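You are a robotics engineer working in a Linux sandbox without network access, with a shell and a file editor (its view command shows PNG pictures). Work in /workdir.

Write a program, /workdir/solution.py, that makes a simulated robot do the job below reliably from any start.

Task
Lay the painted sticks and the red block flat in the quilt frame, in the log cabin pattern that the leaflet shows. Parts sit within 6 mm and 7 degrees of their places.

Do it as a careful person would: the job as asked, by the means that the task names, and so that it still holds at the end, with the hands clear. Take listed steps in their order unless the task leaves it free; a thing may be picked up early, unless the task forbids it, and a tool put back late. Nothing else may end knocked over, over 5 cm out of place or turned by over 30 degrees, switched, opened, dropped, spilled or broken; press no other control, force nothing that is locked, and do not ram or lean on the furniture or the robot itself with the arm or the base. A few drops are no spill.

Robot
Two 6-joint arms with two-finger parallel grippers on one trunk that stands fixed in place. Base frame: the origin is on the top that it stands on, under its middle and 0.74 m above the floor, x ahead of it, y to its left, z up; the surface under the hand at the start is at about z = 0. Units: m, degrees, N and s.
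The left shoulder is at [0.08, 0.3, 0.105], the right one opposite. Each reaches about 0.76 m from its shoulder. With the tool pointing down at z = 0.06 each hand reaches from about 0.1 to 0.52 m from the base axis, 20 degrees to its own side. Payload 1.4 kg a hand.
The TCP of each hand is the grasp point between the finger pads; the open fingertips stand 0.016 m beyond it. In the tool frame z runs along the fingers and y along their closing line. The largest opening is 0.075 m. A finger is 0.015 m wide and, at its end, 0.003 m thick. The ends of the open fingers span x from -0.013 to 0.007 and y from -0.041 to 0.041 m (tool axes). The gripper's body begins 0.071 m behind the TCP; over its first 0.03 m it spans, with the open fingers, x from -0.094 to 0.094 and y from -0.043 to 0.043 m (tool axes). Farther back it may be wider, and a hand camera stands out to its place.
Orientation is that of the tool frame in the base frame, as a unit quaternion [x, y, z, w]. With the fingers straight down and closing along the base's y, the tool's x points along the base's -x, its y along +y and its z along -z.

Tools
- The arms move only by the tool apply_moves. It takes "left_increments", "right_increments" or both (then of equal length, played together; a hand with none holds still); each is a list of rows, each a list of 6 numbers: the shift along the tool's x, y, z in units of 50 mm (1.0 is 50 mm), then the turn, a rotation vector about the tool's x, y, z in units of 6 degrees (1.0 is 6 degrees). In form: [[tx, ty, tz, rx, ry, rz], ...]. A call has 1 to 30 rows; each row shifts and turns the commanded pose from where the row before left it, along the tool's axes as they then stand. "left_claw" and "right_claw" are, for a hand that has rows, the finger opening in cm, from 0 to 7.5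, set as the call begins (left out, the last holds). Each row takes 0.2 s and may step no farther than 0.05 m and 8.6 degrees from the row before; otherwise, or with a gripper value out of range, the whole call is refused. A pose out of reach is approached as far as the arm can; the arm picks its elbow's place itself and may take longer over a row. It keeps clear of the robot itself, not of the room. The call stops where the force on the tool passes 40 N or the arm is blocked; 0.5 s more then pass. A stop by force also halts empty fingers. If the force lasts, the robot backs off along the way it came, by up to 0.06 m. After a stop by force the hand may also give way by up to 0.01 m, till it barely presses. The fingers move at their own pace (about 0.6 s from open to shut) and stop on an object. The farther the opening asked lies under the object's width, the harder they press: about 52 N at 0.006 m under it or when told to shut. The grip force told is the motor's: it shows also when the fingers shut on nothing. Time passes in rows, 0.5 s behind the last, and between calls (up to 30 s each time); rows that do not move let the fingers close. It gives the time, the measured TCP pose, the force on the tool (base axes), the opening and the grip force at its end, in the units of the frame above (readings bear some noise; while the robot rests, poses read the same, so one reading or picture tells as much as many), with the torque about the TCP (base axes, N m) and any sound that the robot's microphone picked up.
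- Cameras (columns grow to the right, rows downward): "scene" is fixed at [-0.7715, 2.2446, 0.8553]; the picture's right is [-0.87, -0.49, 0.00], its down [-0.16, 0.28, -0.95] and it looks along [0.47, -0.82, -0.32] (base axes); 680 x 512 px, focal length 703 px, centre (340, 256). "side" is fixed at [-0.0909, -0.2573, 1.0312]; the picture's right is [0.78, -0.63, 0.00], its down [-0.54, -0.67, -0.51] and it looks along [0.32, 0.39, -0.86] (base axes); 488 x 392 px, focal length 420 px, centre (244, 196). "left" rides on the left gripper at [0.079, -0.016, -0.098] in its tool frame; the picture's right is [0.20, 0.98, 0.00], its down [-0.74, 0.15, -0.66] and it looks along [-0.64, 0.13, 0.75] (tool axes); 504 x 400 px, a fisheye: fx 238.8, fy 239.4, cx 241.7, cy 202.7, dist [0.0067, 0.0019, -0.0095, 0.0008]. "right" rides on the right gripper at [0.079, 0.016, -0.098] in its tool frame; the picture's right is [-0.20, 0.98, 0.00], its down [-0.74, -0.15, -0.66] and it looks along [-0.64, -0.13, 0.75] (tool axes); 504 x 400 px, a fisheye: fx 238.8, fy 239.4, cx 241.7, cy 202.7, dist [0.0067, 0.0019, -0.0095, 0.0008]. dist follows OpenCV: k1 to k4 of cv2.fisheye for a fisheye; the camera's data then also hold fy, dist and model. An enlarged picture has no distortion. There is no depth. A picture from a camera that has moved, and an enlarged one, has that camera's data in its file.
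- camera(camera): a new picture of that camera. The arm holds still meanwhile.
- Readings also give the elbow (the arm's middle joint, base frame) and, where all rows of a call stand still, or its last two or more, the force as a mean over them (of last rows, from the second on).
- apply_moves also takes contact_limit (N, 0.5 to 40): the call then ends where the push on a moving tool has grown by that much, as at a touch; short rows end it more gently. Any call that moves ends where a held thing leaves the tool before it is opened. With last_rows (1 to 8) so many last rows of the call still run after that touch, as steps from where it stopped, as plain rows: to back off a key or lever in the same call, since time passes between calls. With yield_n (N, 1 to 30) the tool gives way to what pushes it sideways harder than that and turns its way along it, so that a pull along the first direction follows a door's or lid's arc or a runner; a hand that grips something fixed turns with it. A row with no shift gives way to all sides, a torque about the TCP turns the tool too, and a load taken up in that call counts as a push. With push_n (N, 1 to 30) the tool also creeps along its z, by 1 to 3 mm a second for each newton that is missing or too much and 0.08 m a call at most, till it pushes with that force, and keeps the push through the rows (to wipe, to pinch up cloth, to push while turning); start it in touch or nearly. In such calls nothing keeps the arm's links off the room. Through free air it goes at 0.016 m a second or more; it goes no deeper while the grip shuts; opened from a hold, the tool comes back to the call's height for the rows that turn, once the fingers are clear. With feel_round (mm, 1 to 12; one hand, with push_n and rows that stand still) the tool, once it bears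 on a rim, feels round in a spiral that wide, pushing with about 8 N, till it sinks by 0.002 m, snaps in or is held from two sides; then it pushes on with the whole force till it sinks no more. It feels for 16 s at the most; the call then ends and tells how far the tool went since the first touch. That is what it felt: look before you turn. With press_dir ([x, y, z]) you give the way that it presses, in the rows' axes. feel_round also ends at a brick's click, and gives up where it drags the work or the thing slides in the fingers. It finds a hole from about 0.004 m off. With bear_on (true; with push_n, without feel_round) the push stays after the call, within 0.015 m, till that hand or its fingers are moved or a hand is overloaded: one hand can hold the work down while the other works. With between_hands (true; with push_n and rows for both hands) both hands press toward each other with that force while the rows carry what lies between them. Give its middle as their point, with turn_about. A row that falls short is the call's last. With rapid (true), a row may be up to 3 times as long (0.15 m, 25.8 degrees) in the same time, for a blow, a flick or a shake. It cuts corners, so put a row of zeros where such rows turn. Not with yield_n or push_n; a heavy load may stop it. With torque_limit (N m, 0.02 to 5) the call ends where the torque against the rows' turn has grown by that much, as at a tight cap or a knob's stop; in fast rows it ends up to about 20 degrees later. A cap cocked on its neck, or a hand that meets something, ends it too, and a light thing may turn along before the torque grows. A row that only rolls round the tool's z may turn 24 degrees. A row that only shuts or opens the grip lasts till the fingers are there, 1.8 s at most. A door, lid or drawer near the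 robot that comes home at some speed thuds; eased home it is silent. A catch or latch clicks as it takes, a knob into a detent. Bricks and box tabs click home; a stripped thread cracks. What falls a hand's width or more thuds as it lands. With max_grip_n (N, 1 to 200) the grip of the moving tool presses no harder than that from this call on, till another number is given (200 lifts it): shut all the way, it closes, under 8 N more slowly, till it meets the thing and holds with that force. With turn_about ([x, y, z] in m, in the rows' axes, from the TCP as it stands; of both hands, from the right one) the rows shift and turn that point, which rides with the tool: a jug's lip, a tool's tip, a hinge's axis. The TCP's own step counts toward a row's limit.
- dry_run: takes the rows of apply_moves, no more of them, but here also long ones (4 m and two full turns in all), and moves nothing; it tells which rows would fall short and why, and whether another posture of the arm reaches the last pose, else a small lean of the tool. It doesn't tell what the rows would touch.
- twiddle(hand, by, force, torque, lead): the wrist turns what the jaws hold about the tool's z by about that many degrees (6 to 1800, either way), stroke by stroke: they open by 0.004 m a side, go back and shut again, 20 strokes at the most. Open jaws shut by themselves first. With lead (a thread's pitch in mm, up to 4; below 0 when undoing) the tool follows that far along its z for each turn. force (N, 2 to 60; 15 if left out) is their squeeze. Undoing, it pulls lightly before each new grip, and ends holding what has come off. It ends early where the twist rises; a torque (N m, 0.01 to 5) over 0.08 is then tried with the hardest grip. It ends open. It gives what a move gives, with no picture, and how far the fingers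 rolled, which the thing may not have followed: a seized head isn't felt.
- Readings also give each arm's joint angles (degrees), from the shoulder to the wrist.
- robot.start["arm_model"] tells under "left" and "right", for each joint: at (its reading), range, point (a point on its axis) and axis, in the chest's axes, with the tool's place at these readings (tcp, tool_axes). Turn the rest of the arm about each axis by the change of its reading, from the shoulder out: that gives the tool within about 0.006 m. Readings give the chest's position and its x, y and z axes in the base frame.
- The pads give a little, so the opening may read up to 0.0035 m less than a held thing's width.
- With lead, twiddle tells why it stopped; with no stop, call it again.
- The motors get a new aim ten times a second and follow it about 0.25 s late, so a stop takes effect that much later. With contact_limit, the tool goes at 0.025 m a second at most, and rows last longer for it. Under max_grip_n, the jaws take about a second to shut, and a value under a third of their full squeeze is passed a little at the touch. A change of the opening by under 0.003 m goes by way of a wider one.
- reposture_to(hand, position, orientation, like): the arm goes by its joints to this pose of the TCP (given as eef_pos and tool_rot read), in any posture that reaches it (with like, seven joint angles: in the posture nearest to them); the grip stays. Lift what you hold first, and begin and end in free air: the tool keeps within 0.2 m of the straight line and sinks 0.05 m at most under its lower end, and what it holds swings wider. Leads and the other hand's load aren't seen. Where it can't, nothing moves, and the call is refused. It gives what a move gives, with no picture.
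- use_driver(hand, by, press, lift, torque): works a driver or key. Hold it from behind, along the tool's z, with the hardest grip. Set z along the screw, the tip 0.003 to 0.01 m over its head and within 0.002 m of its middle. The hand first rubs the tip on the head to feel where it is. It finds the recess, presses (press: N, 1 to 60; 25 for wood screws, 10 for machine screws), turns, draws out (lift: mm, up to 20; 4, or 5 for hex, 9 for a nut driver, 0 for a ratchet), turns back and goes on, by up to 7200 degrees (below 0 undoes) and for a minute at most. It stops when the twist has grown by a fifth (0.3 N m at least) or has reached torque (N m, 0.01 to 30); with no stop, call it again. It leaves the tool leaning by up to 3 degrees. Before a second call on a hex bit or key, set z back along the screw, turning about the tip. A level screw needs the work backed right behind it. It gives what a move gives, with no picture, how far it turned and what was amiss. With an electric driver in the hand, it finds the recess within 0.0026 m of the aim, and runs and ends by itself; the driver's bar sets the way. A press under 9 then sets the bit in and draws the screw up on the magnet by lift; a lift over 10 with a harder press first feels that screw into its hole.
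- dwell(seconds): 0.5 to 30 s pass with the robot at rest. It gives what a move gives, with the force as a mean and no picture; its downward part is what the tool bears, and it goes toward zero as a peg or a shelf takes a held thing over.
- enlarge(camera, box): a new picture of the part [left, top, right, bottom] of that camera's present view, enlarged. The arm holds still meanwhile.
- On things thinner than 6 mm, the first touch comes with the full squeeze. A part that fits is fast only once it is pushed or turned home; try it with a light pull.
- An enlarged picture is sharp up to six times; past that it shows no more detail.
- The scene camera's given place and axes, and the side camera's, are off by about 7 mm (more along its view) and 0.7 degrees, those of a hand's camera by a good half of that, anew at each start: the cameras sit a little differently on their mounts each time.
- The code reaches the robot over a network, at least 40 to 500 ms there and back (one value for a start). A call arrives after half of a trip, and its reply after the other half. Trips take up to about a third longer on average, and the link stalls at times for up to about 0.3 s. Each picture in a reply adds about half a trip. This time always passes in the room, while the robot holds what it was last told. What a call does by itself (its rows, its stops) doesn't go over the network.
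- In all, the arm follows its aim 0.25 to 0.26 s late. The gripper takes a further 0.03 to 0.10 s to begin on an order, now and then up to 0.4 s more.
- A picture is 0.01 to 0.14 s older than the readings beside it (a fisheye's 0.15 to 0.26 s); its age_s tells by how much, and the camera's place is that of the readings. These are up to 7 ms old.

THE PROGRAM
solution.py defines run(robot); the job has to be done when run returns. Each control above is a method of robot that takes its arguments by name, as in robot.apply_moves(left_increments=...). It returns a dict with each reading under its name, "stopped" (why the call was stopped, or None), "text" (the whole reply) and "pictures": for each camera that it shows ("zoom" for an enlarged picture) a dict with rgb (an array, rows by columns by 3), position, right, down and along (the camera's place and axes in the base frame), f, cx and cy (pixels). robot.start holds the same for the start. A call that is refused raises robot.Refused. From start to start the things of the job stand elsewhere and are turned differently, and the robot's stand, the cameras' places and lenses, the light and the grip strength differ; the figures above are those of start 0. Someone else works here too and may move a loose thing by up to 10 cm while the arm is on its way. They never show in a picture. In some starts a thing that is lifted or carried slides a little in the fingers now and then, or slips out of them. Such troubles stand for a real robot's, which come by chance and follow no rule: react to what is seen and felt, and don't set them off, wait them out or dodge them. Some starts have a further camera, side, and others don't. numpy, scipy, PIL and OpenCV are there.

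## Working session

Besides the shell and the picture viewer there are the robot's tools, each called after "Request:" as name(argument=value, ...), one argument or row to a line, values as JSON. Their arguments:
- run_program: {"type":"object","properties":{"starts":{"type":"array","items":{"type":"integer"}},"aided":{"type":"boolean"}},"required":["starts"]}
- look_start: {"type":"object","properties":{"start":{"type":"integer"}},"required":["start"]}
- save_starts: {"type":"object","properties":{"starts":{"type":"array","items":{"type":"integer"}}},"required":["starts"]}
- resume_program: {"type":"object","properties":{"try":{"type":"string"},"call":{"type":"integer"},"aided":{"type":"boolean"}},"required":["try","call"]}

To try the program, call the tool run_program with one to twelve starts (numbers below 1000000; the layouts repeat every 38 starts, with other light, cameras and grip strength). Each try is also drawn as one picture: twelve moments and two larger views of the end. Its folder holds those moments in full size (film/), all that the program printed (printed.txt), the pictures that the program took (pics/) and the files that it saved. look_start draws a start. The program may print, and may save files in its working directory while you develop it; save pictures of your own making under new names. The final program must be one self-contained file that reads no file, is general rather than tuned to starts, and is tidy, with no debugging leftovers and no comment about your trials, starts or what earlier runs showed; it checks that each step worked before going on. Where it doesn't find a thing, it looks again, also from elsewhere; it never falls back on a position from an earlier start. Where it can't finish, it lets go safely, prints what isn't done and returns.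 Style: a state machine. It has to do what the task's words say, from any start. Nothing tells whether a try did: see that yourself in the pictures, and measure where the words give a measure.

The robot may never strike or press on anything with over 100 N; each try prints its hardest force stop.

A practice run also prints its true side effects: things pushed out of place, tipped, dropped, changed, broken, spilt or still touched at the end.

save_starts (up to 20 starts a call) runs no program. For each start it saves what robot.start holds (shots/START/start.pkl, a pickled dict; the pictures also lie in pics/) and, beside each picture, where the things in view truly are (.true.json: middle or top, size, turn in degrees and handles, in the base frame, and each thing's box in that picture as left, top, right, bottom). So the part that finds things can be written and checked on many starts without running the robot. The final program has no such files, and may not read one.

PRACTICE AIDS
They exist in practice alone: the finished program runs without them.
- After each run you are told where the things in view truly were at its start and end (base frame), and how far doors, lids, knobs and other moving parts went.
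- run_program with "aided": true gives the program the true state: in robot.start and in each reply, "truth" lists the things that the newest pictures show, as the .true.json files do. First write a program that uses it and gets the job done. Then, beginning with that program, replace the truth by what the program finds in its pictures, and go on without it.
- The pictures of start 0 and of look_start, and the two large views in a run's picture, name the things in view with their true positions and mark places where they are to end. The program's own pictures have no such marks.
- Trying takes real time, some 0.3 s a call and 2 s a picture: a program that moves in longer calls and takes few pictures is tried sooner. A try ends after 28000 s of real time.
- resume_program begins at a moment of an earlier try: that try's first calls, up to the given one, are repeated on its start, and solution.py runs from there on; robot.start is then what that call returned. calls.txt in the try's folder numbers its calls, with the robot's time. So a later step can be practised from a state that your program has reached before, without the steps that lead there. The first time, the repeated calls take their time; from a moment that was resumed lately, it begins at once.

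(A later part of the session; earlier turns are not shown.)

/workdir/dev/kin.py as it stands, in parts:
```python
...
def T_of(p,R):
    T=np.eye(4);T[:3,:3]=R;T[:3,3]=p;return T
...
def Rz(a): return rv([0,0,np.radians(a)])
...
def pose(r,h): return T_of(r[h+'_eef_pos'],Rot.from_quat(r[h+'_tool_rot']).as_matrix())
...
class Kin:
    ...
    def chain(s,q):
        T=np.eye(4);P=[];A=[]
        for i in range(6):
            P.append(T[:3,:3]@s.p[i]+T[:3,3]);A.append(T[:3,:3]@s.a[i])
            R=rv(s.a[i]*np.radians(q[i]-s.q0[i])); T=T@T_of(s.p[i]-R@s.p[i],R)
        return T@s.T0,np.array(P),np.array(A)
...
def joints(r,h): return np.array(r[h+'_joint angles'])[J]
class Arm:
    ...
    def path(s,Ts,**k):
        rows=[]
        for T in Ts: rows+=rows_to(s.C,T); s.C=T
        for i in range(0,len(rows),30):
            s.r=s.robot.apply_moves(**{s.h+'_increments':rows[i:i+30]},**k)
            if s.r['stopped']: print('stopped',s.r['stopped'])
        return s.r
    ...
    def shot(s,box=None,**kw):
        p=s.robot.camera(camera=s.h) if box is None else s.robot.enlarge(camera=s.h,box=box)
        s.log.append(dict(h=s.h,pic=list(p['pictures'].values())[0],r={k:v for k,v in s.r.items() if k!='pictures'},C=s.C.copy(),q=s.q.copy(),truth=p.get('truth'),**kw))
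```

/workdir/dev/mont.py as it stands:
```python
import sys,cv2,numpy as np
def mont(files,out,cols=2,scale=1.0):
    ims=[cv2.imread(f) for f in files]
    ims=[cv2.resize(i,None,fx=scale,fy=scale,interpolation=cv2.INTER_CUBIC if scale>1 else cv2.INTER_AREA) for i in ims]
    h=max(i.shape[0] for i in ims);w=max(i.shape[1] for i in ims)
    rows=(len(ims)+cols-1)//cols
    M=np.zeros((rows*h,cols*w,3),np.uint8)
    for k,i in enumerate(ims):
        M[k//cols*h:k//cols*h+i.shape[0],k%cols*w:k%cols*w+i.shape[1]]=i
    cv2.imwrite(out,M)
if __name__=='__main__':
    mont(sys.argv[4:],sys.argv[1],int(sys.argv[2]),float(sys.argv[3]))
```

```bash
cd /workdir; ls runs/005_start9/pics | grep png | tr '\n' ' '; P=runs/005_start9/pics; python3 dev/mont.py v/a.png 4 0.95 $(ls $P/*.png | sed -n '5p;7p;8p;11p;15,20p;22p;25p')
```

```text
000_left.png 000_right.png 000_scene.png 000_side.png 002_left.png 005_left.png 007_left.png 010_left.png 012_left.png 015_left.png 017_left.png 020_left.png 022_left.png 025_left.png 026_zoom.png 027_zoom.png 029_left.png 030_zoom.png 033_left.png 035_left.png 039_right.png 042_right.png 045_right.png 047_right.png 050_right.png 053_right.png 055_right.png 058_right.png 061_right.png 063_right.png 064_zoom.png 065_zoom.png 068_right.png 069_zoom.png 071_right.png 074_right.png 
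```

View /workdir/v/a.png

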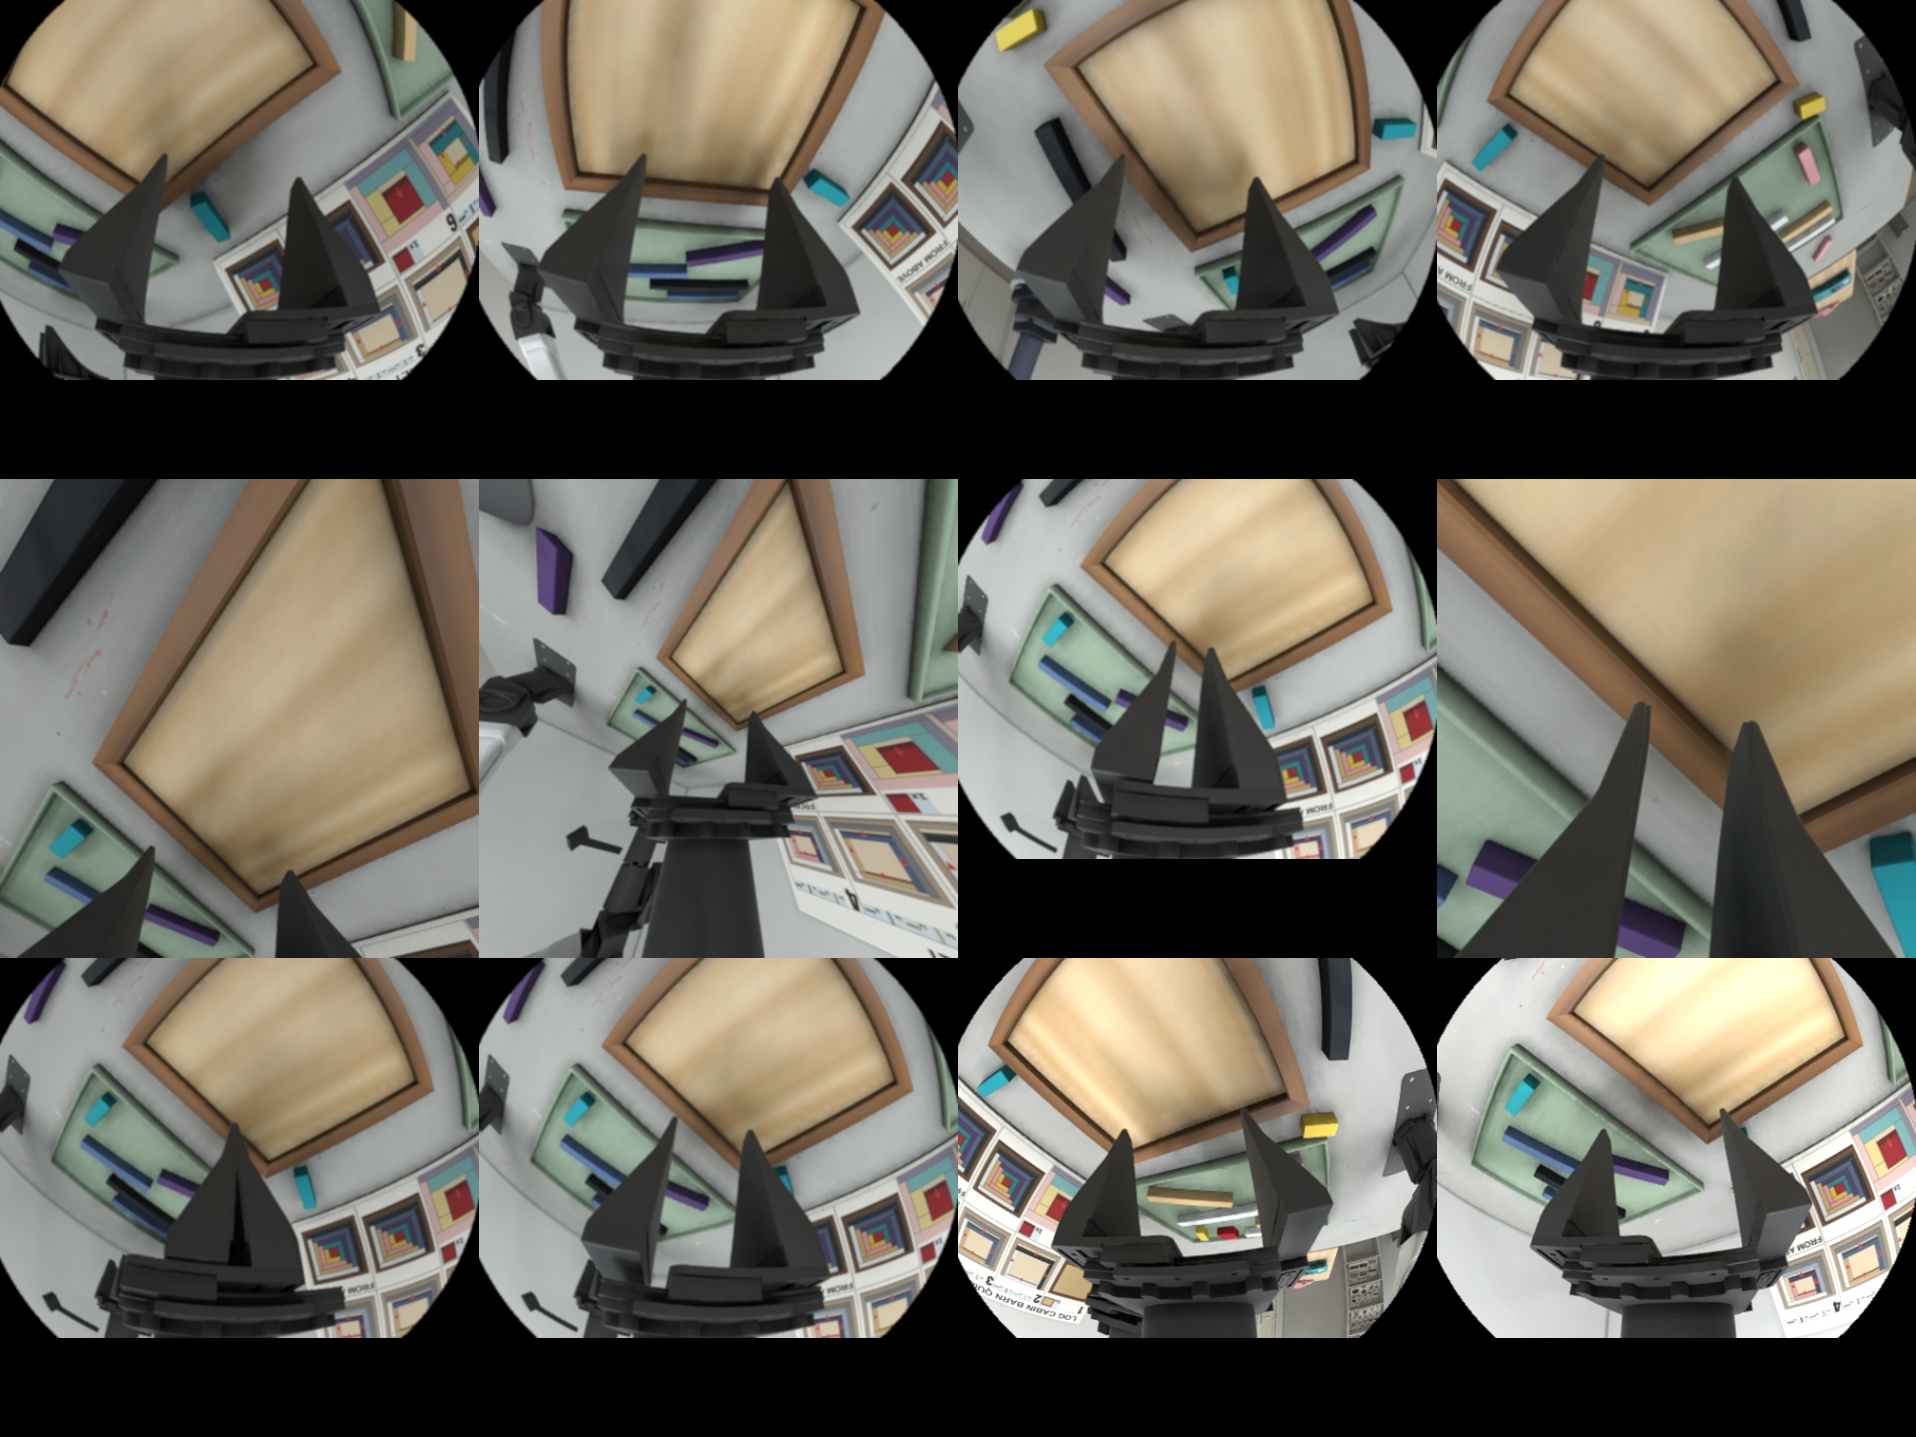

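```bash
cd /workdir; cat > dev/cam.py <<'E'
import numpy as np,cv2
from kin import *
class Cam:
    def __init__(s,p):
        s.rgb=p['rgb'];s.f=np.array([p['f'],p.get('fy',p['f'])]);s.c=np.array([p['cx'],p['cy']]);s.k=np.array(p['dist']) if p.get('model')=='fisheye' else None
        U,_,V=np.linalg.svd(np.c_[p['right'],p['down'],p['along']]); s.T=T_of(p['position'],U@V)
    def pc(s,X):
        if s.k is None: return X[...,:2]/np.maximum(X[...,2:],1e-3)*s.f+s.c-.5
        r=np.hypot(X[...,0],X[...,1])+1e-12;t=np.arctan2(r,X[...,2]);t2=t*t
        d=t*(1+t2*(s.k[0]+t2*(s.k[1]+t2*(s.k[2]+t2*s.k[3]))))
        return X[...,:2]*(d/r)[...,None]*s.f+s.c-.5
    def proj(s,P,T=None):
        T=s.T if T is None else T
        return s.pc((np.asarray(P)-T[:3,3])@T[:3,:3])
    def rays(s,uv):
        m=(np.asarray(uv,float)+.5-s.c)/s.f
        if s.k is None: X=np.concatenate([m,np.ones_like(m[...,:1])],-1); return X/np.linalg.norm(X,axis=-1,keepdims=True)
        d=np.linalg.norm(m,axis=-1)+1e-12;t=d.copy()
        for _ in range(5):
            t2=t*t;t=d/(1+t2*(s.k[0]+t2*(s.k[1]+t2*(s.k[2]+t2*s.k[3]))))
        return np.concatenate([m*(np.sin(t)/d)[...,None],np.cos(t)[...,None]],-1)
def square(h,z,n=40):
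    t=np.linspace(-h,h,n);o=np.ones(n)
    return np.concatenate([np.c_[t,-h*o,z*o],np.c_[h*o,t,z*o],np.c_[-t,h*o,z*o],np.c_[-h*o,-t,z*o]])
def tr(T,P): return P@T[:3,:3].T+T[:3,3]
E
cat > dev/t1.py <<'E'
import pickle,sys
from cam import *
D=pickle.load(open('../runs/005_start9/log.pkl','rb'))
print(D['log'][0]['truth'] and type(D['log'][0]['truth']))
ims=[]
F=T_of([0.313,0.086,0],Rz(-88))
for i in (2,3,6,9,18,22):
    L=D['log'][i];c=Cam(L['pic']);im=cv2.resize(c.rgb[...,::-1],None,fx=1.3,fy=1.3)
    for h,z,col in ((.1065,.02,(0,0,255)),(.0915,.02,(0,255,0))):
        for u in c.proj(tr(F,square(h,z))): cv2.circle(im,(int(u[0]*1.3),int(u[1]*1.3)),1,col,-1)
    ims.append(im[:380])
cv2.imwrite('../v/a.png',np.vstack([np.hstack(ims[:3]),np.hstack(ims[3:])]))
c=Cam(D['log'][3]['pic']);cv2.imwrite('../v/b.png',np.hstack([cv2.resize(Cam(D['log'][13]['pic']).rgb[180:420,260:504,::-1],None,fx=3,fy=3),cv2.resize(Cam(D['log'][10]['pic']).rgb[240:480,80:324,::-1],None,fx=3,fy=3)]))
E
cd dev; python3 t1.py
```

```text
<class 'list'>
```

View /workdir/v/a.png

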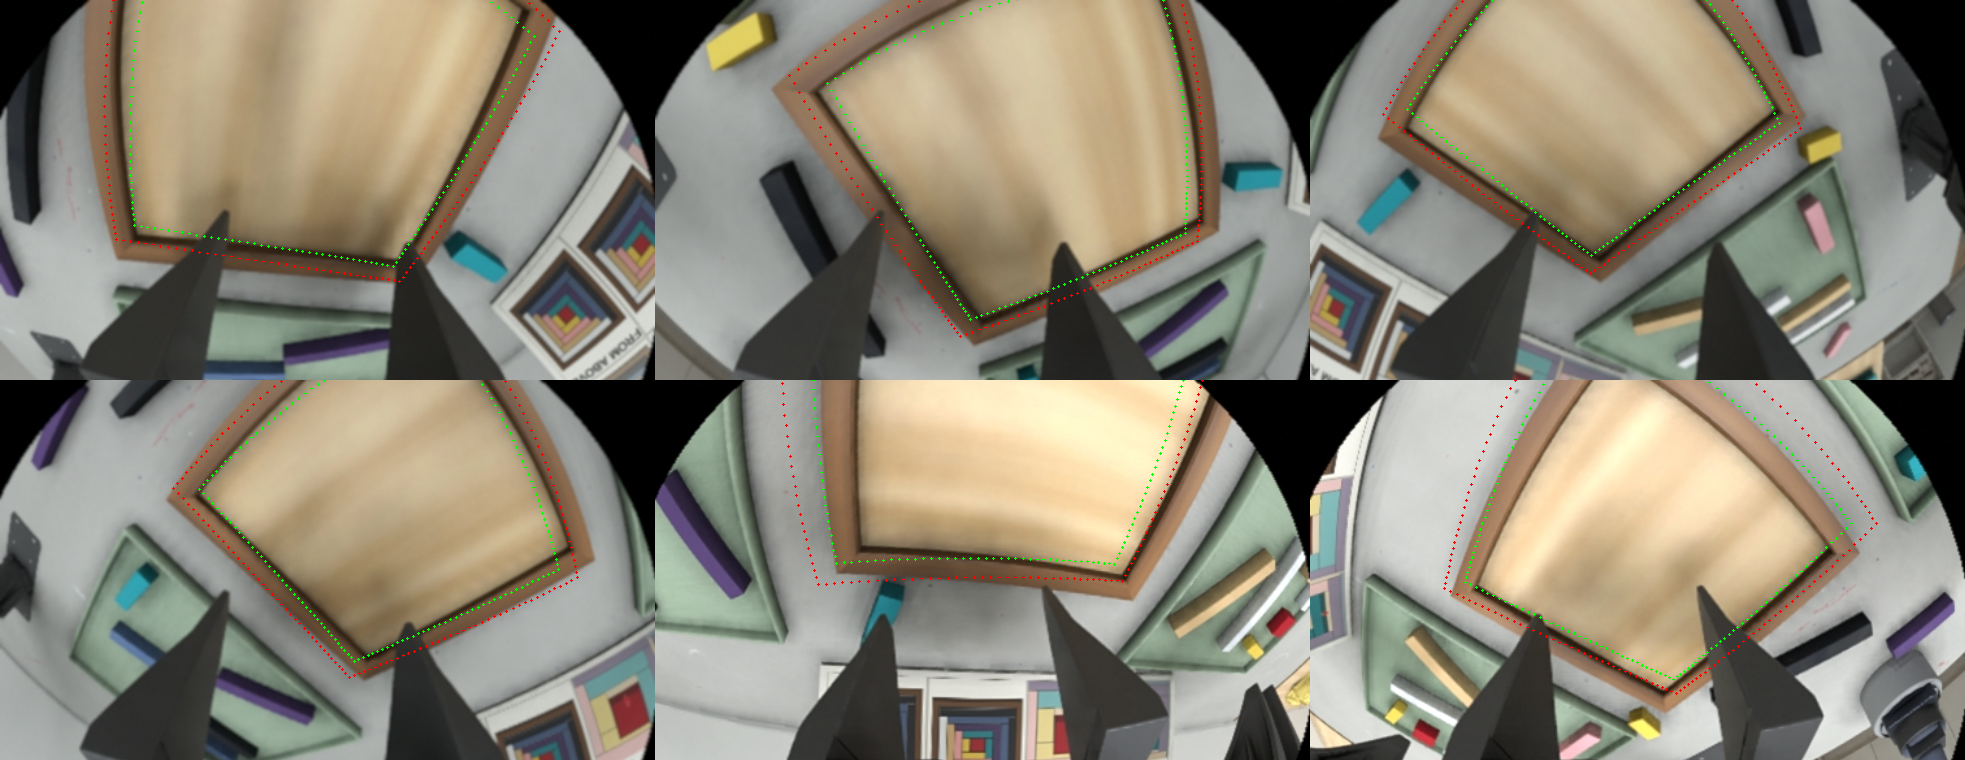

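View /workdir/v/b.png

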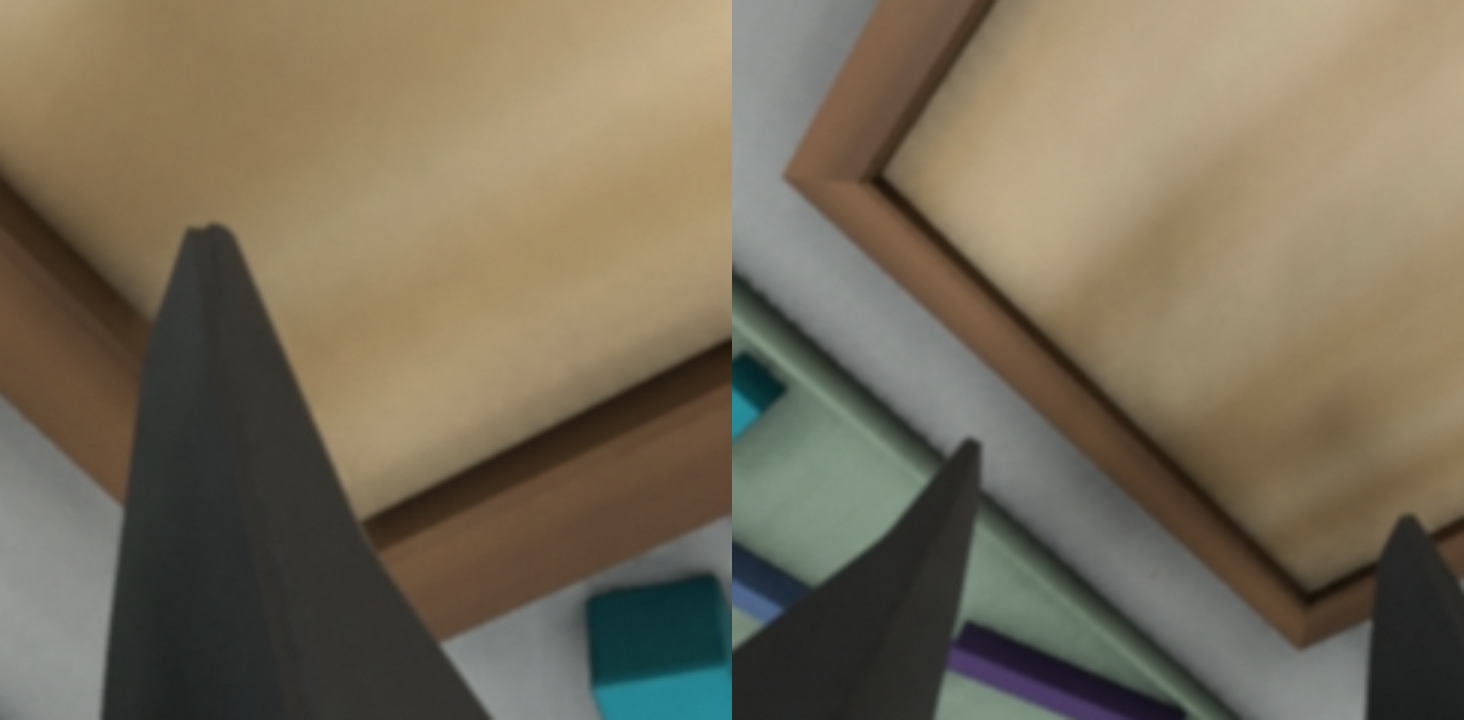

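```bash
cd /workdir/dev; cat > fit0.py <<'E'
from cam import *
def samp(img,uv):
    sh=uv.shape[:-1];u=uv.reshape(-1,1,2).astype(np.float32)
    o=np.concatenate([cv2.remap(img,u[i:i+30000],None,cv2.INTER_LINEAR,borderMode=cv2.BORDER_CONSTANT,borderValue=np.nan) for i in range(0,len(u),30000)])
    return o.reshape(sh+img.shape[2:])
def delta(x): return T_of(x[:3],rv(x[3:]))
def frame_edges(Tc,ho=.1065,hf=.0915,zf=.008,n=40):
    # Tc: camera in frame coords. returns P, outward dir, kind
    P=[];N=[];K=[]
    for k in range(4):
        R=Rz(90*k);c=R.T@Tc[:3,3];t=np.linspace(-.95,.95,n)
        P.append(np.c_[np.full(n,ho),t*ho,np.full(n,.02 if c[0]<ho else 0)]@R.T);N+= [R[:,0]]*n;K+=[0 if c[0]<ho else 2]*n
        if c[0]<hf-0.015:
            P.append(np.c_[np.full(n,hf),t*hf,np.full(n,zf)]@R.T);N+=[R[:,0]]*n;K+=[1]*n
    return np.concatenate(P),np.array(N),np.array(K)
def maps(c):
    im=cv2.GaussianBlur(c.rgb.astype(np.float32),(0,0),0.6)+4
    r,g,b=im[...,0],im[...,1],im[...,2]
    red=np.log(r/g); L=np.log(im.sum(2))
    grip=((im.max(2)<85)&(np.abs(red)<.15)&(np.abs(np.log(g/b))<.15)).astype(np.uint8)
    grip=cv2.dilate(cv2.morphologyEx(grip,cv2.MORPH_OPEN,np.ones((3,3))),np.ones((7,7)))
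    rim=np.clip((red-.17)/.1,0,1)*(red<.7); floor=np.clip((np.log(g/b)-.08)/.1,0,1)*(red>-.02)*np.clip((.27-red)/.06,0,1)
    for m in (rim,floor): m[grip>0]=np.nan
    im[grip>0]=np.nan
    return rim.astype(np.float32),floor.astype(np.float32),im
def measure(c,M,Tc,R,fine,**g):
    P,N,K=frame_edges(Tc,**g); u=c.proj(P,Tc); tg=c.proj(P+1e-3*np.cross(N,[0,0,1]),Tc)-u
    n=np.c_[tg[:,1],-tg[:,0]];n/=np.linalg.norm(n,axis=1)[:,None]; n*=np.sign(((c.proj(P+1e-3*N,Tc)-u)*n).sum(1))[:,None]
    st=.25 if fine else 1;w=int(round((1 if fine else 3)/st));s=np.arange(-R-w*st,R+w*st+.01,st);U=u[:,None]+s[None,:,None]*n[:,None]
    if fine:
        I=samp(M[2],U); v=I.sum(2); v=np.where((K==1)[:,None],v,-I[...,2]*3)
    else:
        rim=samp(M[0],U);fl=samp(M[1],U); v=np.where((K==1)[:,None],(fl-rim),rim*2+fl)
    cs=np.cumsum(np.nan_to_num(v),1);bad=np.cumsum(np.isnan(v),1)
    d=(cs[:,w:-w]-cs[:,:-2*w])-(cs[:,2*w:]-cs[:,w:-w]); d=d/w; d[(bad[:,2*w:]-bad[:,:-2*w])>0]=0
    j=d.argmax(1);ok=(d.max(1)>(25 if fine else .8))&(j>0)&(j<d.shape[1]-1);j=np.clip(j,1,d.shape[1]-2);i=np.arange(len(j))
    off=s[w:-w][j]+st/2+st*.5*(d[i,j-1]-d[i,j+1])/np.minimum(d[i,j-1]-2*d[i,j]+d[i,j+1],-1e-9)
    return P[ok],(u+off[:,None]*n)[ok],n[ok],K[ok],N[ok]
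def fit_frame(c,Tc,**g):
    M=maps(c);T0=Tc.copy()
    for R,fine,sc in ((45,0,12),(35,0,8),(20,0,4),(10,0,2),(5,0,1.5),(3,1,.7),(2,1,.4),(2,1,.4)):
        P,q,n,K,N=measure(c,M,Tc,R,fine,**g)
        for it in range(4):
            f=lambda x:((c.proj(P,Tc@delta(x))-q)*n).sum(1)
            r=f(np.zeros(6));Jm=np.array([(f(e*1e-5)-r)/1e-5 for e in np.eye(6)]).T;w=1/(1+(r/sc)**2)/sc**2/4
            D=np.linalg.inv(T0)@Tc;x0=np.r_[D[:3,3],vr(D[:3,:3])];Pr=np.diag([1/.015**2]*3+[1/.05**2]*3)
            Tc=Tc@delta(np.linalg.solve(Jm.T@(Jm*w[:,None])+Pr,-Jm.T@(w*r)-Pr@x0))
    return Tc,(P,q,n,K,N),f(np.zeros(6))
E
cat > t2.py <<'E'
import pickle,sys
from fit0 import *
from scipy.optimize import least_squares
np.set_printoptions(precision=1,suppress=True,linewidth=170)
out=[]
for s,F in ((9,T_of([0.313,0.086,0],Rz(-88))),(13,T_of([0.217,0.103,0],Rz(93))),(7,T_of([0.33,-0.121,0],Rz(-95)))):
    D=pickle.load(open(f'../runs/005_start{s}/log.pkl','rb'))
    for i,L in enumerate(D['log']):
        if L['pic'].get('model')!='fisheye': continue
        c=Cam(L['pic']);Tc,m,r=fit_frame(c,np.linalg.inv(F)@c.T)
        W=F@Tc; tool=pose(L['r'],L['h']); tt=W@np.linalg.inv(c.T)@tool
        if s==9: print(s,i,L['h'],joints(L['r'],L['h']),'n',len(r),'mad %.2f'%np.median(np.abs(r)),'tcp err',(tt[:3,3]-tool[:3,3])*1000,'rot(tool)',np.degrees(vr(tool[:3,:3].T@tt[:3,:3])))
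        out.append(dict(s=s,i=i,h=L['h'],F=F,Tc=Tc,m=m,r=r,c=c,L={k:v for k,v in L.items() if k!='pic'},start={k:v for k,v in D['start'].items() if k!='pictures'}))
pickle.dump(out,open('fits0.pkl','wb'))
# geometry
good=[o for o in out if np.median(np.abs(o['r']))<.3 and len(o['r'])>100][::2]
def res(x):
    R=[]
    for k,o in enumerate(good):
        P,q,n,K,N=o['m'];P=P.copy();P[K==1]+=N[K==1]*x[0]+[0,0,x[1]];P[K==2]+=N[K==2]*x[2]
        R.append(((o['c'].proj(P,o['Tc']@delta(x[3+6*k:9+6*k]))-q)*n).sum(1))
    return np.concatenate(R)
r=least_squares(res,np.zeros(3+6*len(good)),loss='cauchy',f_scale=.3,x_scale=1e-3,max_nfev=15);print(len(good),r.x[:3]*1000,np.median(np.abs(r.fun))*100)
E
python3 t2.py
```

```text
9 0 left [37.4 36.8 63.7 78.  99.  -7.6] n 152 mad 0.31 tcp err [ 3.6 -0.8 -9.5] rot(tool) [-0.  -0.2  5. ]
9 1 left [45.2 30.4 64.8 75.2 94.1 14.4] n 181 mad 0.16 tcp err [  3.   -1.9 -11.5] rot(tool) [-0.9  0.2  4.9]
9 2 left [ 49.   20.8  90.3  61.   92.7 -33.1] n 188 mad 0.57 tcp err [  4.1  -1.4 -10.8] rot(tool) [ 0.8 -0.3  4.6]
9 3 left [ 58.8   5.3 111.8  60.3  96.1 -63.2] n 215 mad 0.44 tcp err [ -1.2  -2.4 -13.4] rot(tool) [-0.1 -0.3  4.7]
9 4 left [ 61.1  19.1  86.5  71.6 100.6 -61.7] n 204 mad 0.25 tcp err [  1.3  -4.5 -12.3] rot(tool) [ 0.8 -0.1  5. ]
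9 5 left [27.7 20.8 79.  83.9 82.2 37.2] n 277 mad 0.21 tcp err [ 0.8 -1.3 -9.4] rot(tool) [-0.1 -0.1  5.1]
9 6 left [27.5 21.2 80.6 84.2 93.  68.6] n 234 mad 0.26 tcp err [-0.8  0.8 -8.4] rot(tool) [0.1 0.  5. ]
9 7 left [25.7 26.9 81.7 79.2 83.2 83.8] n 240 mad 0.34 tcp err [-2.1 -0.2 -8.9] rot(tool) [-0.2 -0.2  4.9]
9 8 left [47.6 19.9 82.9 70.2 98.8 16.1] n 217 mad 0.43 tcp err [  4.2   1.3 -10.5] rot(tool) [0.3 0.  4.6]
9 9 left [41.6 27.  73.5 77.8 80.4 -6.2] n 239 mad 0.30 tcp err [  2.   -5.5 -10.4] rot(tool) [-0.2  0.6  5. ]
9 12 left [41.6 27.3 73.  78.  80.3 -6.1] n 227 mad 0.28 tcp err [  2.4  -6.  -10.8] rot(tool) [-0.3  1.   4.9]
9 14 left [41.6 27.3 73.  78.2 80.3 -6.1] n 235 mad 0.19 tcp err [  2.2  -4.5 -10.6] rot(tool) [0.1 0.4 4.9]
9 15 left [41.6 27.3 73.  78.2 80.3 -6.1] n 235 mad 0.27 tcp err [  2.2  -5.7 -10.7] rot(tool) [-0.3  0.9  4.9]
9 16 right [58.9 39.2 58.8 69.5 95.5 -7.6] n 221 mad 0.42 tcp err [-2.  -8.8  3.2] rot(tool) [ 4.8  1.9 -3.9]
9 17 right [64.8 54.1 35.3 77.9 92.3 -3.4] n 192 mad 0.22 tcp err [  2.  -12.5   2.9] rot(tool) [ 4.3  1.8 -3.7]
9 18 right [45.1 56.4 28.7 82.1 89.  26.2] n 180 mad 0.32 tcp err [-6.4 -7.4  0.5] rot(tool) [ 4.3 -0.7 -4.3]
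9 19 right [41.4 35.2 68.  78.7 80.6 79.4] n 219 mad 0.22 tcp err [-0.1 -2.2  0.2] rot(tool) [ 3.1 -3.9 -3.7]
9 20 right [45.6 30.5 68.8 78.6 92.  79.6] n 210 mad 0.24 tcp err [-0.1 -3.8  1.7] rot(tool) [ 2.6 -3.7 -3.7]
9 21 right [ 56.4  48.1  42.5  79.5  89.1 -52.4] n 194 mad 0.32 tcp err [ 6.5 -9.6  4.4] rot(tool) [-0.1  4.3 -3.4]
9 22 right [ 61.2  46.2  47.   81.2  87.3 -74.4] n 261 mad 0.36 tcp err [  7.5 -10.    5.6] rot(tool) [-1.   4.6 -3.6]
9 23 right [ 74.7  48.1  45.4  80.9  90.5 -78.5] n 190 mad 0.17 tcp err [ 7.9 -8.5  6.5] rot(tool) [-1.   5.1 -3.7]
9 24 right [ 53.3  48.2  46.8  74.2  91.1 -14.9] n 213 mad 0.33 tcp err [-4.1 -6.4  5.3] rot(tool) [ 4.6  3.2 -4.3]
9 25 right [ 57.8  40.6  56.5  71.7  89.8 -10.1] n 221 mad 0.33 tcp err [-0.6 -9.6  2.1] rot(tool) [ 4.8  2.5 -3.8]
9 28 right [ 57.8  40.6  56.6  71.7  89.5 -10.1] n 204 mad 0.30 tcp err [-0.7 -9.5  2.1] rot(tool) [ 4.7  2.6 -3.9]
9 30 right [ 57.8  40.6  56.6  71.7  89.5 -10.1] n 208 mad 0.37 tcp err [-1.5 -9.9  1.8] rot(tool) [ 5.   2.2 -3.8]
9 31 right [ 57.8  40.6  56.6  71.7  89.5 -10.1] n 209 mad 0.30 tcp err [-1.1 -9.5  2. ] rot(tool) [ 4.8  2.5 -3.8]
28 [-1.3  3.5 -0.3] 8.663062913902838
```

```bash
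cd /workdir/dev; sed -i 's/hf=.0915,zf=.008/hf=.0905,zf=.011/' fit0.py; python3 t2.py | tail -1; cat > t3.py <<'E'
import pickle,sys
from fit0 import *
from scipy.optimize import least_squares
np.set_printoptions(precision=2,suppress=True,linewidth=170)
out=pickle.load(open('fits0.pkl','rb'))
def grav(k,q):
    T,P,A=k.chain(q);m=[(1.4,(P[1]+P[2])/2,2),(1.2,(P[2]+P[3])/2,3),(.45,P[4],4),(1.0,T[:3,3]-.11*T[:3,2]-.044*T[:3,0],6)]
    return np.array([sum(np.dot(np.cross(p-P[j],[0,0,-9.81*w]),A[j]) for w,p,n in m if j<n) for j in range(6)])
for s in (9,13,7):
  for h in ('left','right'):
    O=[o for o in out if o['s']==s and o['h']==h and np.median(np.abs(o['r']))<.3 and len(o['r'])>100]
    k=Kin(O[0]['start'],h)
    for o in O:
        o['q']=joints(o['L']['r'],h); tool=pose(o['L']['r'],h); o['mount']=np.linalg.inv(tool)@o['c'].T; o['g']=grav(k,o['q'])
        o['q']=k.ik(o['c'].T@np.linalg.inv(np.linalg.inv(pose(O[0]['start'],h))@Cam(pickle.load(open(f'../shots/{s}/start.pkl','rb'))['pictures'][h]).T) if 0 else tool,o['q'])[0]
        o['fr']=np.sign(o['L']['q']-o['q'])
    for use in ('', 'g','gb','gbt'):
        def pred(x,o):
            q=o['q']+x[:6]
            if 'g' in use: q=q+o['g']*np.r_[0,x[15:18],x[17],0]
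            if 'b' in use: q=q+o['fr']*x[18:24]
            W=k.fk(q)@o['mount']@delta(np.r_[x[6:9]/1e3,np.radians(x[9:12])])
            if 't' in use: W=delta(np.r_[0,0,x[24]/1e3,np.radians(x[25:27]),0])@W
            return np.linalg.inv(o['F']@delta([x[12]/1e3,x[13]/1e3,0,0,0,np.radians(x[14])]))@W
        def res(x):
            R=[]
            for o in O:
                P,q,n,K,N=o['m'];r=((o['c'].proj(P,pred(x,o))-q)*n).sum(1)[np.abs(o['r'])<.6];R.append(r/np.sqrt(len(r))*3)
            return np.concatenate(R+[x[:6]/4,x[6:9]/4,x[9:12]/.4,x[12:15]/.4,x[15:18]/.3,x[18:24]/.3,x[24:27]/[3,.5,.5]])
        r=least_squares(res,np.zeros(27));x=r.x
        rr=[np.sqrt(np.mean((((o['c'].proj(o['m'][0],pred(x,o))-o['m'][1])*o['m'][2]).sum(1)[np.abs(o['r'])<.6])**2)) for o in O]
        print(s,h,len(O),use.ljust(3),'rms %.2f'%np.mean(rr),'dq',x[:6],'mnt',x[6:12],*((x[15:18],x[18:24],x[24:]) if use=='gbt' else ()))
E
python3 t3.py
```

```text
39 [-0.3  0.5 -0.3] 8.899911113909997
9 left 13     rms 0.69 dq [-0.63  0.07  0.66 -0.57 -1.16 -5.68] mnt [-2.3  -2.04  6.76  0.09  0.02  0.14]
9 left 13 g   rms 0.60 dq [-0.39  1.25 -1.66 -0.15 -0.89 -5.62] mnt [-2.29 -3.3   7.02 -0.11  0.02  0.14]
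9 left 13 gb  rms 0.39 dq [-0.22  1.56 -0.91 -0.33 -0.67 -5.2 ] mnt [-2.16 -1.87  5.11 -0.28  0.03  0.14]
9 left 13 gbt rms 0.30 dq [-0.36  1.49 -0.54 -0.39 -0.91 -5.19] mnt [-1.85 -1.77  5.24 -0.24  0.01  0.12] [-0.06  0.12  0.12] [-0.17 -0.04 -0.02 -0.04 -0.05 -0.03] [-2.46  0.32 -0.51]
9 right 13     rms 0.83 dq [ 0.88  0.83 -2.3   3.09  4.52 -2.38] mnt [ 3.08 -1.63 -2.91  0.57 -0.13 -0.19]
9 right 13 g   rms 0.81 dq [ 0.84  2.25 -2.95  3.5   4.49 -2.36] mnt [ 2.97 -1.21 -4.09  0.48 -0.11 -0.17]
9 right 13 gb  rms 0.51 dq [ 0.66  2.69 -2.88  3.15  4.05 -3.12] mnt [ 4.63  1.54 -7.23  0.15 -0.25 -0.37]
9 right 13 gbt rms 0.44 dq [ 0.6   3.3  -2.45  2.73  3.88 -3.09] mnt [ 3.83  0.87 -7.31  0.01 -0.11 -0.23] [-0.1  -0.05  0.1 ] [-0.23 -0.02  0.04 -0.04 -0.06  0.02] [ 0.79 -0.41 -0.47]
13 left 13     rms 1.33 dq [-3.89 -0.68  1.33  2.73 -0.26 -1.92] mnt [-2.41 -0.72 -1.41  0.7  -0.18 -0.03]
13 left 13 g   rms 1.00 dq [-3.85  4.57 -3.91  5.43 -0.26 -2.13] mnt [-2.06 -7.48  0.47  0.01 -0.23 -0.09]
13 left 13 gb  rms 0.85 dq [-3.72  4.3  -2.63  4.56 -0.14 -2.03] mnt [-1.44 -4.54 -1.57  0.22 -0.4  -0.27]
13 left 13 gbt rms 0.84 dq [-3.72  4.46 -2.63  4.82 -0.16 -2.06] mnt [-1.31 -4.27 -1.79  0.22 -0.42 -0.29] [-0.33  0.09  0.23] [-0.14 -0.09 -0.08 -0.06  0.15 -0.25] [-1.9   0.02 -0.23]
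13 right 13     rms 0.85 dq [-0.71  0.87 -0.19  1.41  0.4   2.03] mnt [ 1.86  1.6   8.25 -0.42 -0.39 -0.3 ]
13 right 13 g   rms 0.71 dq [-0.62 -0.28 -1.28  1.2   0.57  1.83] mnt [ 1.93 -0.29 11.13 -0.34 -0.33 -0.25]
13 right 13 gb  rms 0.38 dq [-0.46  0.34 -0.37  0.81  0.85  1.73] mnt [ 1.35  2.14  7.9  -0.47 -0.14 -0.12]
13 right 13 gbt rms 0.30 dq [-0.6   0.79 -0.4   0.88  0.51  1.87] mnt [ 1.11  2.69  6.92 -0.53 -0.18 -0.14] [0.01 0.13 0.28] [-0.14 -0.05 -0.08 -0.07 -0.   -0.05] [-1.94 -0.06 -0.58]
7 left 13     rms 0.89 dq [-1.15  1.46 -0.94  3.29  1.52  3.06] mnt [-4.08  1.89 -1.56  0.15 -0.06  0.02]
7 left 13 g   rms 0.83 dq [-1.14  3.32  0.7   3.6   1.54  3.06] mnt [-3.95  2.4  -1.92  0.17 -0.09 -0.  ]
7 left 13 gb  rms 0.45 dq [-0.99  2.22  0.58  3.17  1.75  3.6 ] mnt [-3.02  3.74 -2.07  0.36 -0.11 -0.06]
7 left 13 gbt rms 0.44 dq [-1.09  2.23  0.59  2.99  1.51  3.57] mnt [-2.94  2.76 -1.6   0.27 -0.11 -0.06] [-0.05 -0.26 -0.  ] [-0.18 -0.04  0.01  0.05 -0.12 -0.11] [ 1.42  0.32 -0.11]
7 right 13     rms 0.90 dq [-1.02  0.98  0.6  -0.93 -2.3  -0.17] mnt [ 4.74  2.79 -4.67  0.32  0.03 -0.13]
7 right 13 g   rms 0.76 dq [-1.03 -0.93  1.38 -1.54 -2.27 -0.22] mnt [ 4.61  2.69 -2.74  0.54  0.08 -0.07]
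7 right 13 gb  rms 0.50 dq [-0.93 -0.91 -0.68 -0.43 -1.96 -0.17] mnt [ 4.1  -0.53  1.29  0.56  0.17  0.04]
7 right 13 gbt rms 0.47 dq [-1.02 -0.58 -0.79 -0.04 -2.13 -0.16] mnt [ 4.13 -0.02  0.86  0.55  0.14  0.01] [0.08 0.18 0.43] [-0.17 -0.09 -0.1  -0.11 -0.08 -0.2 ] [-3.54 -0.1  -0.39]
```

```bash
cd /workdir; cat > solution.py <<'E'
import sys,os,time,pickle
sys.path.insert(0,'/workdir/dev')
import numpy as np
from cam import *
np.set_printoptions(precision=2,suppress=True,linewidth=160)
def run(robot):
    log=[]
    a=Arm(robot,'left',log); sc=Cam(robot.start['pictures']['scene'])
    p=np.array([0.3,0.55,0.16]); d=p-sc.T[:3,3]; d/=np.linalg.norm(d)
    z=np.array([0,0,-1.]);z-=d*(z@d);z/=np.linalg.norm(z)
    def zoom(pt,w):
        u=sc.proj(pt); r=robot.enlarge(camera='scene',box=[int(u[0]-w),int(u[1]-w*.75),int(u[0]+w),int(u[1]+w*.75)])
        log.append(dict(pic=r['pictures']['zoom'],r={k:v for k,v in a.r.items() if k!='pictures'}))
    for R in (np.c_[np.cross(-d,z),-d,z],np.c_[-d,np.cross(z,-d),z]):
        q,e=a.k.ik(T_of(p,R),a.q,1); print(q,e); a.goq(q,left_claw=1.8); zoom(p-0.1*z,60)
    a.goq(a.q,left_claw=7.5); zoom(p-0.1*z,60)
    a.goq(a.k.q0)
    for pos,yaw in (([0.36,0.09,0.06],0),([0.33,0.13,0.06],90),([0.33,0.03,0.06],-90)):
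        q,e=a.k.ik(T_of(pos+np.array([0,0,.05]),Rz(yaw*.7)@DOWN),a.q,1); a.goq(q)
        q,e=a.k.ik(T_of(pos,Rz(yaw*.7)@DOWN),a.q,1); a.goq(q); a.shot()
        c=Cam(log[-1]['pic']); F=T_of([0.313,0.086,0],Rz(-88))
        for P in square(.0915,.016,2)[::2]:
            u=c.proj(tr(F,P))
            if 50<u[0]<450 and 40<u[1]<260: a.shot([int(u[0]-45),int(u[1]-45),int(u[0]+45),int(u[1]+45)])
    a.goq(a.k.q0)
    zoom(np.array([0.313,0.086,0]),56)
    pickle.dump(dict(start=robot.start,log=log),open('log.pkl','wb'))
E
```

```text
(no output)
```

Request:
run_program(
  starts=[9],
)

```text
start 9: the program ran to its end; ended at 42 s after 25 calls; force stops 0; side effects: none; picture: runs/006_start9/film.png
truly, at the start (base frame, m): quilt frame middle [0.313, 0.086, 0.01], turned -88.0 degrees; red block middle [0.397, 0.475, 0.014], turned 88.0 degrees; short yellow stick middle [0.197, 0.226, 0.009], turned -16.0 degrees; long yellow stick middle [0.45, 0.461, 0.014], turned 75.0 degrees; short teal stick middle [0.23, -0.122, 0.014], turned -95.0 degrees; long teal stick middle [0.479, 0.01, 0.009], turned -16.0 degrees; short pink stick middle [0.232, 0.303, 0.014], turned 90.0 degrees; long pink stick middle [0.263, 0.624, 0.009], turned 56.0 degrees; short purple stick middle [0.071, -0.056, 0.009], turned 85.0 degrees; long purple stick middle [0.399, -0.122, 0.014], turned 24.0 degrees; short beige stick middle [0.272, 0.435, 0.014], turned 0.0 degrees; long beige stick middle [0.388, 0.302, 0.014], turned 152.0 degrees; short blue stick middle [0.295, -0.192, 0.014], turned -171.0 degrees; long blue stick middle [0.411, -0.293, 0.014], turned 0.0 degrees; short white stick middle [0.29, 0.485, 0.014], turned 0.0 degrees; long white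 stick middle [0.377, 0.378, 0.014], turned -177.0 degrees
truly, at the end (base frame, m): quilt frame middle [0.313, 0.086, 0.01], turned -88.0 degrees; red block middle [0.397, 0.475, 0.014], turned 88.0 degrees; short yellow stick middle [0.197, 0.226, 0.009], turned -16.0 degrees; long yellow stick middle [0.45, 0.461, 0.014], turned 75.0 degrees; short teal stick middle [0.23, -0.122, 0.014], turned -95.0 degrees; long teal stick middle [0.479, 0.01, 0.009], turned -16.0 degrees; short pink stick middle [0.232, 0.303, 0.014], turned 90.0 degrees; long pink stick middle [0.263, 0.624, 0.009], turned 56.0 degrees; short purple stick middle [0.071, -0.056, 0.009], turned 85.0 degrees; long purple stick middle [0.399, -0.122, 0.014], turned 24.0 degrees; short beige stick middle [0.272, 0.435, 0.014], turned 0.0 degrees; long beige stick middle [0.388, 0.302, 0.014], turned 152.0 degrees; short blue stick middle [0.295, -0.192, 0.014], turned -171.0 degrees; long blue stick middle [0.411, -0.293, 0.014], turned 0.0 degrees; short white stick middle [0.29, 0.485, 0.014], turned 0.0 degrees; long white stick middle [0.377, 0.378, 0.014], turned -177.0 degrees
[-42.41  33.84  52.42  87.   103.08  20.35] 0.06334663050576196
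[-34.04  26.69  66.82  87.   102.25 -61.11] 0.0326953544122223
```

```bash
cd /workdir/dev; cat > t4.py <<'E'
import pickle
from cam import *
D=pickle.load(open('../runs/006_start9/log.pkl','rb'))['log']
ims=[]
for L in D[:3]:
    c=Cam(L['pic']);T=pose(L['r'],'left');im=c.rgb[...,::-1].copy();im=(255*(im/255)**.6).astype(np.uint8)
    print(T[:3,:3].T@(T[:3,3]-c.T[:3,3]),c.f)
    ims.append(im[:,80:-60])
cv2.imwrite('../v/a.png',cv2.resize(np.hstack(ims),None,fx=1.2,fy=1.2))
z=[L['pic']['rgb'][...,::-1] for L in D[3:-1] if L['pic']['rgb'].shape[0]==504];print(len(z))
cv2.imwrite('../v/b.png',np.hstack(z[:3]+[D[-1]['pic']['rgb'][:504,100:600,::-1]]))
E
python3 t4.py
```

```text
[-0.00848873 -0.91298845  0.07107159] [3382.2 3382.2]
[-0.90906395 -0.01127195  0.04282169] [3382.2 3382.2]
[-0.9093542  -0.00584678  0.04491548] [3382.2 3382.2]
7
```

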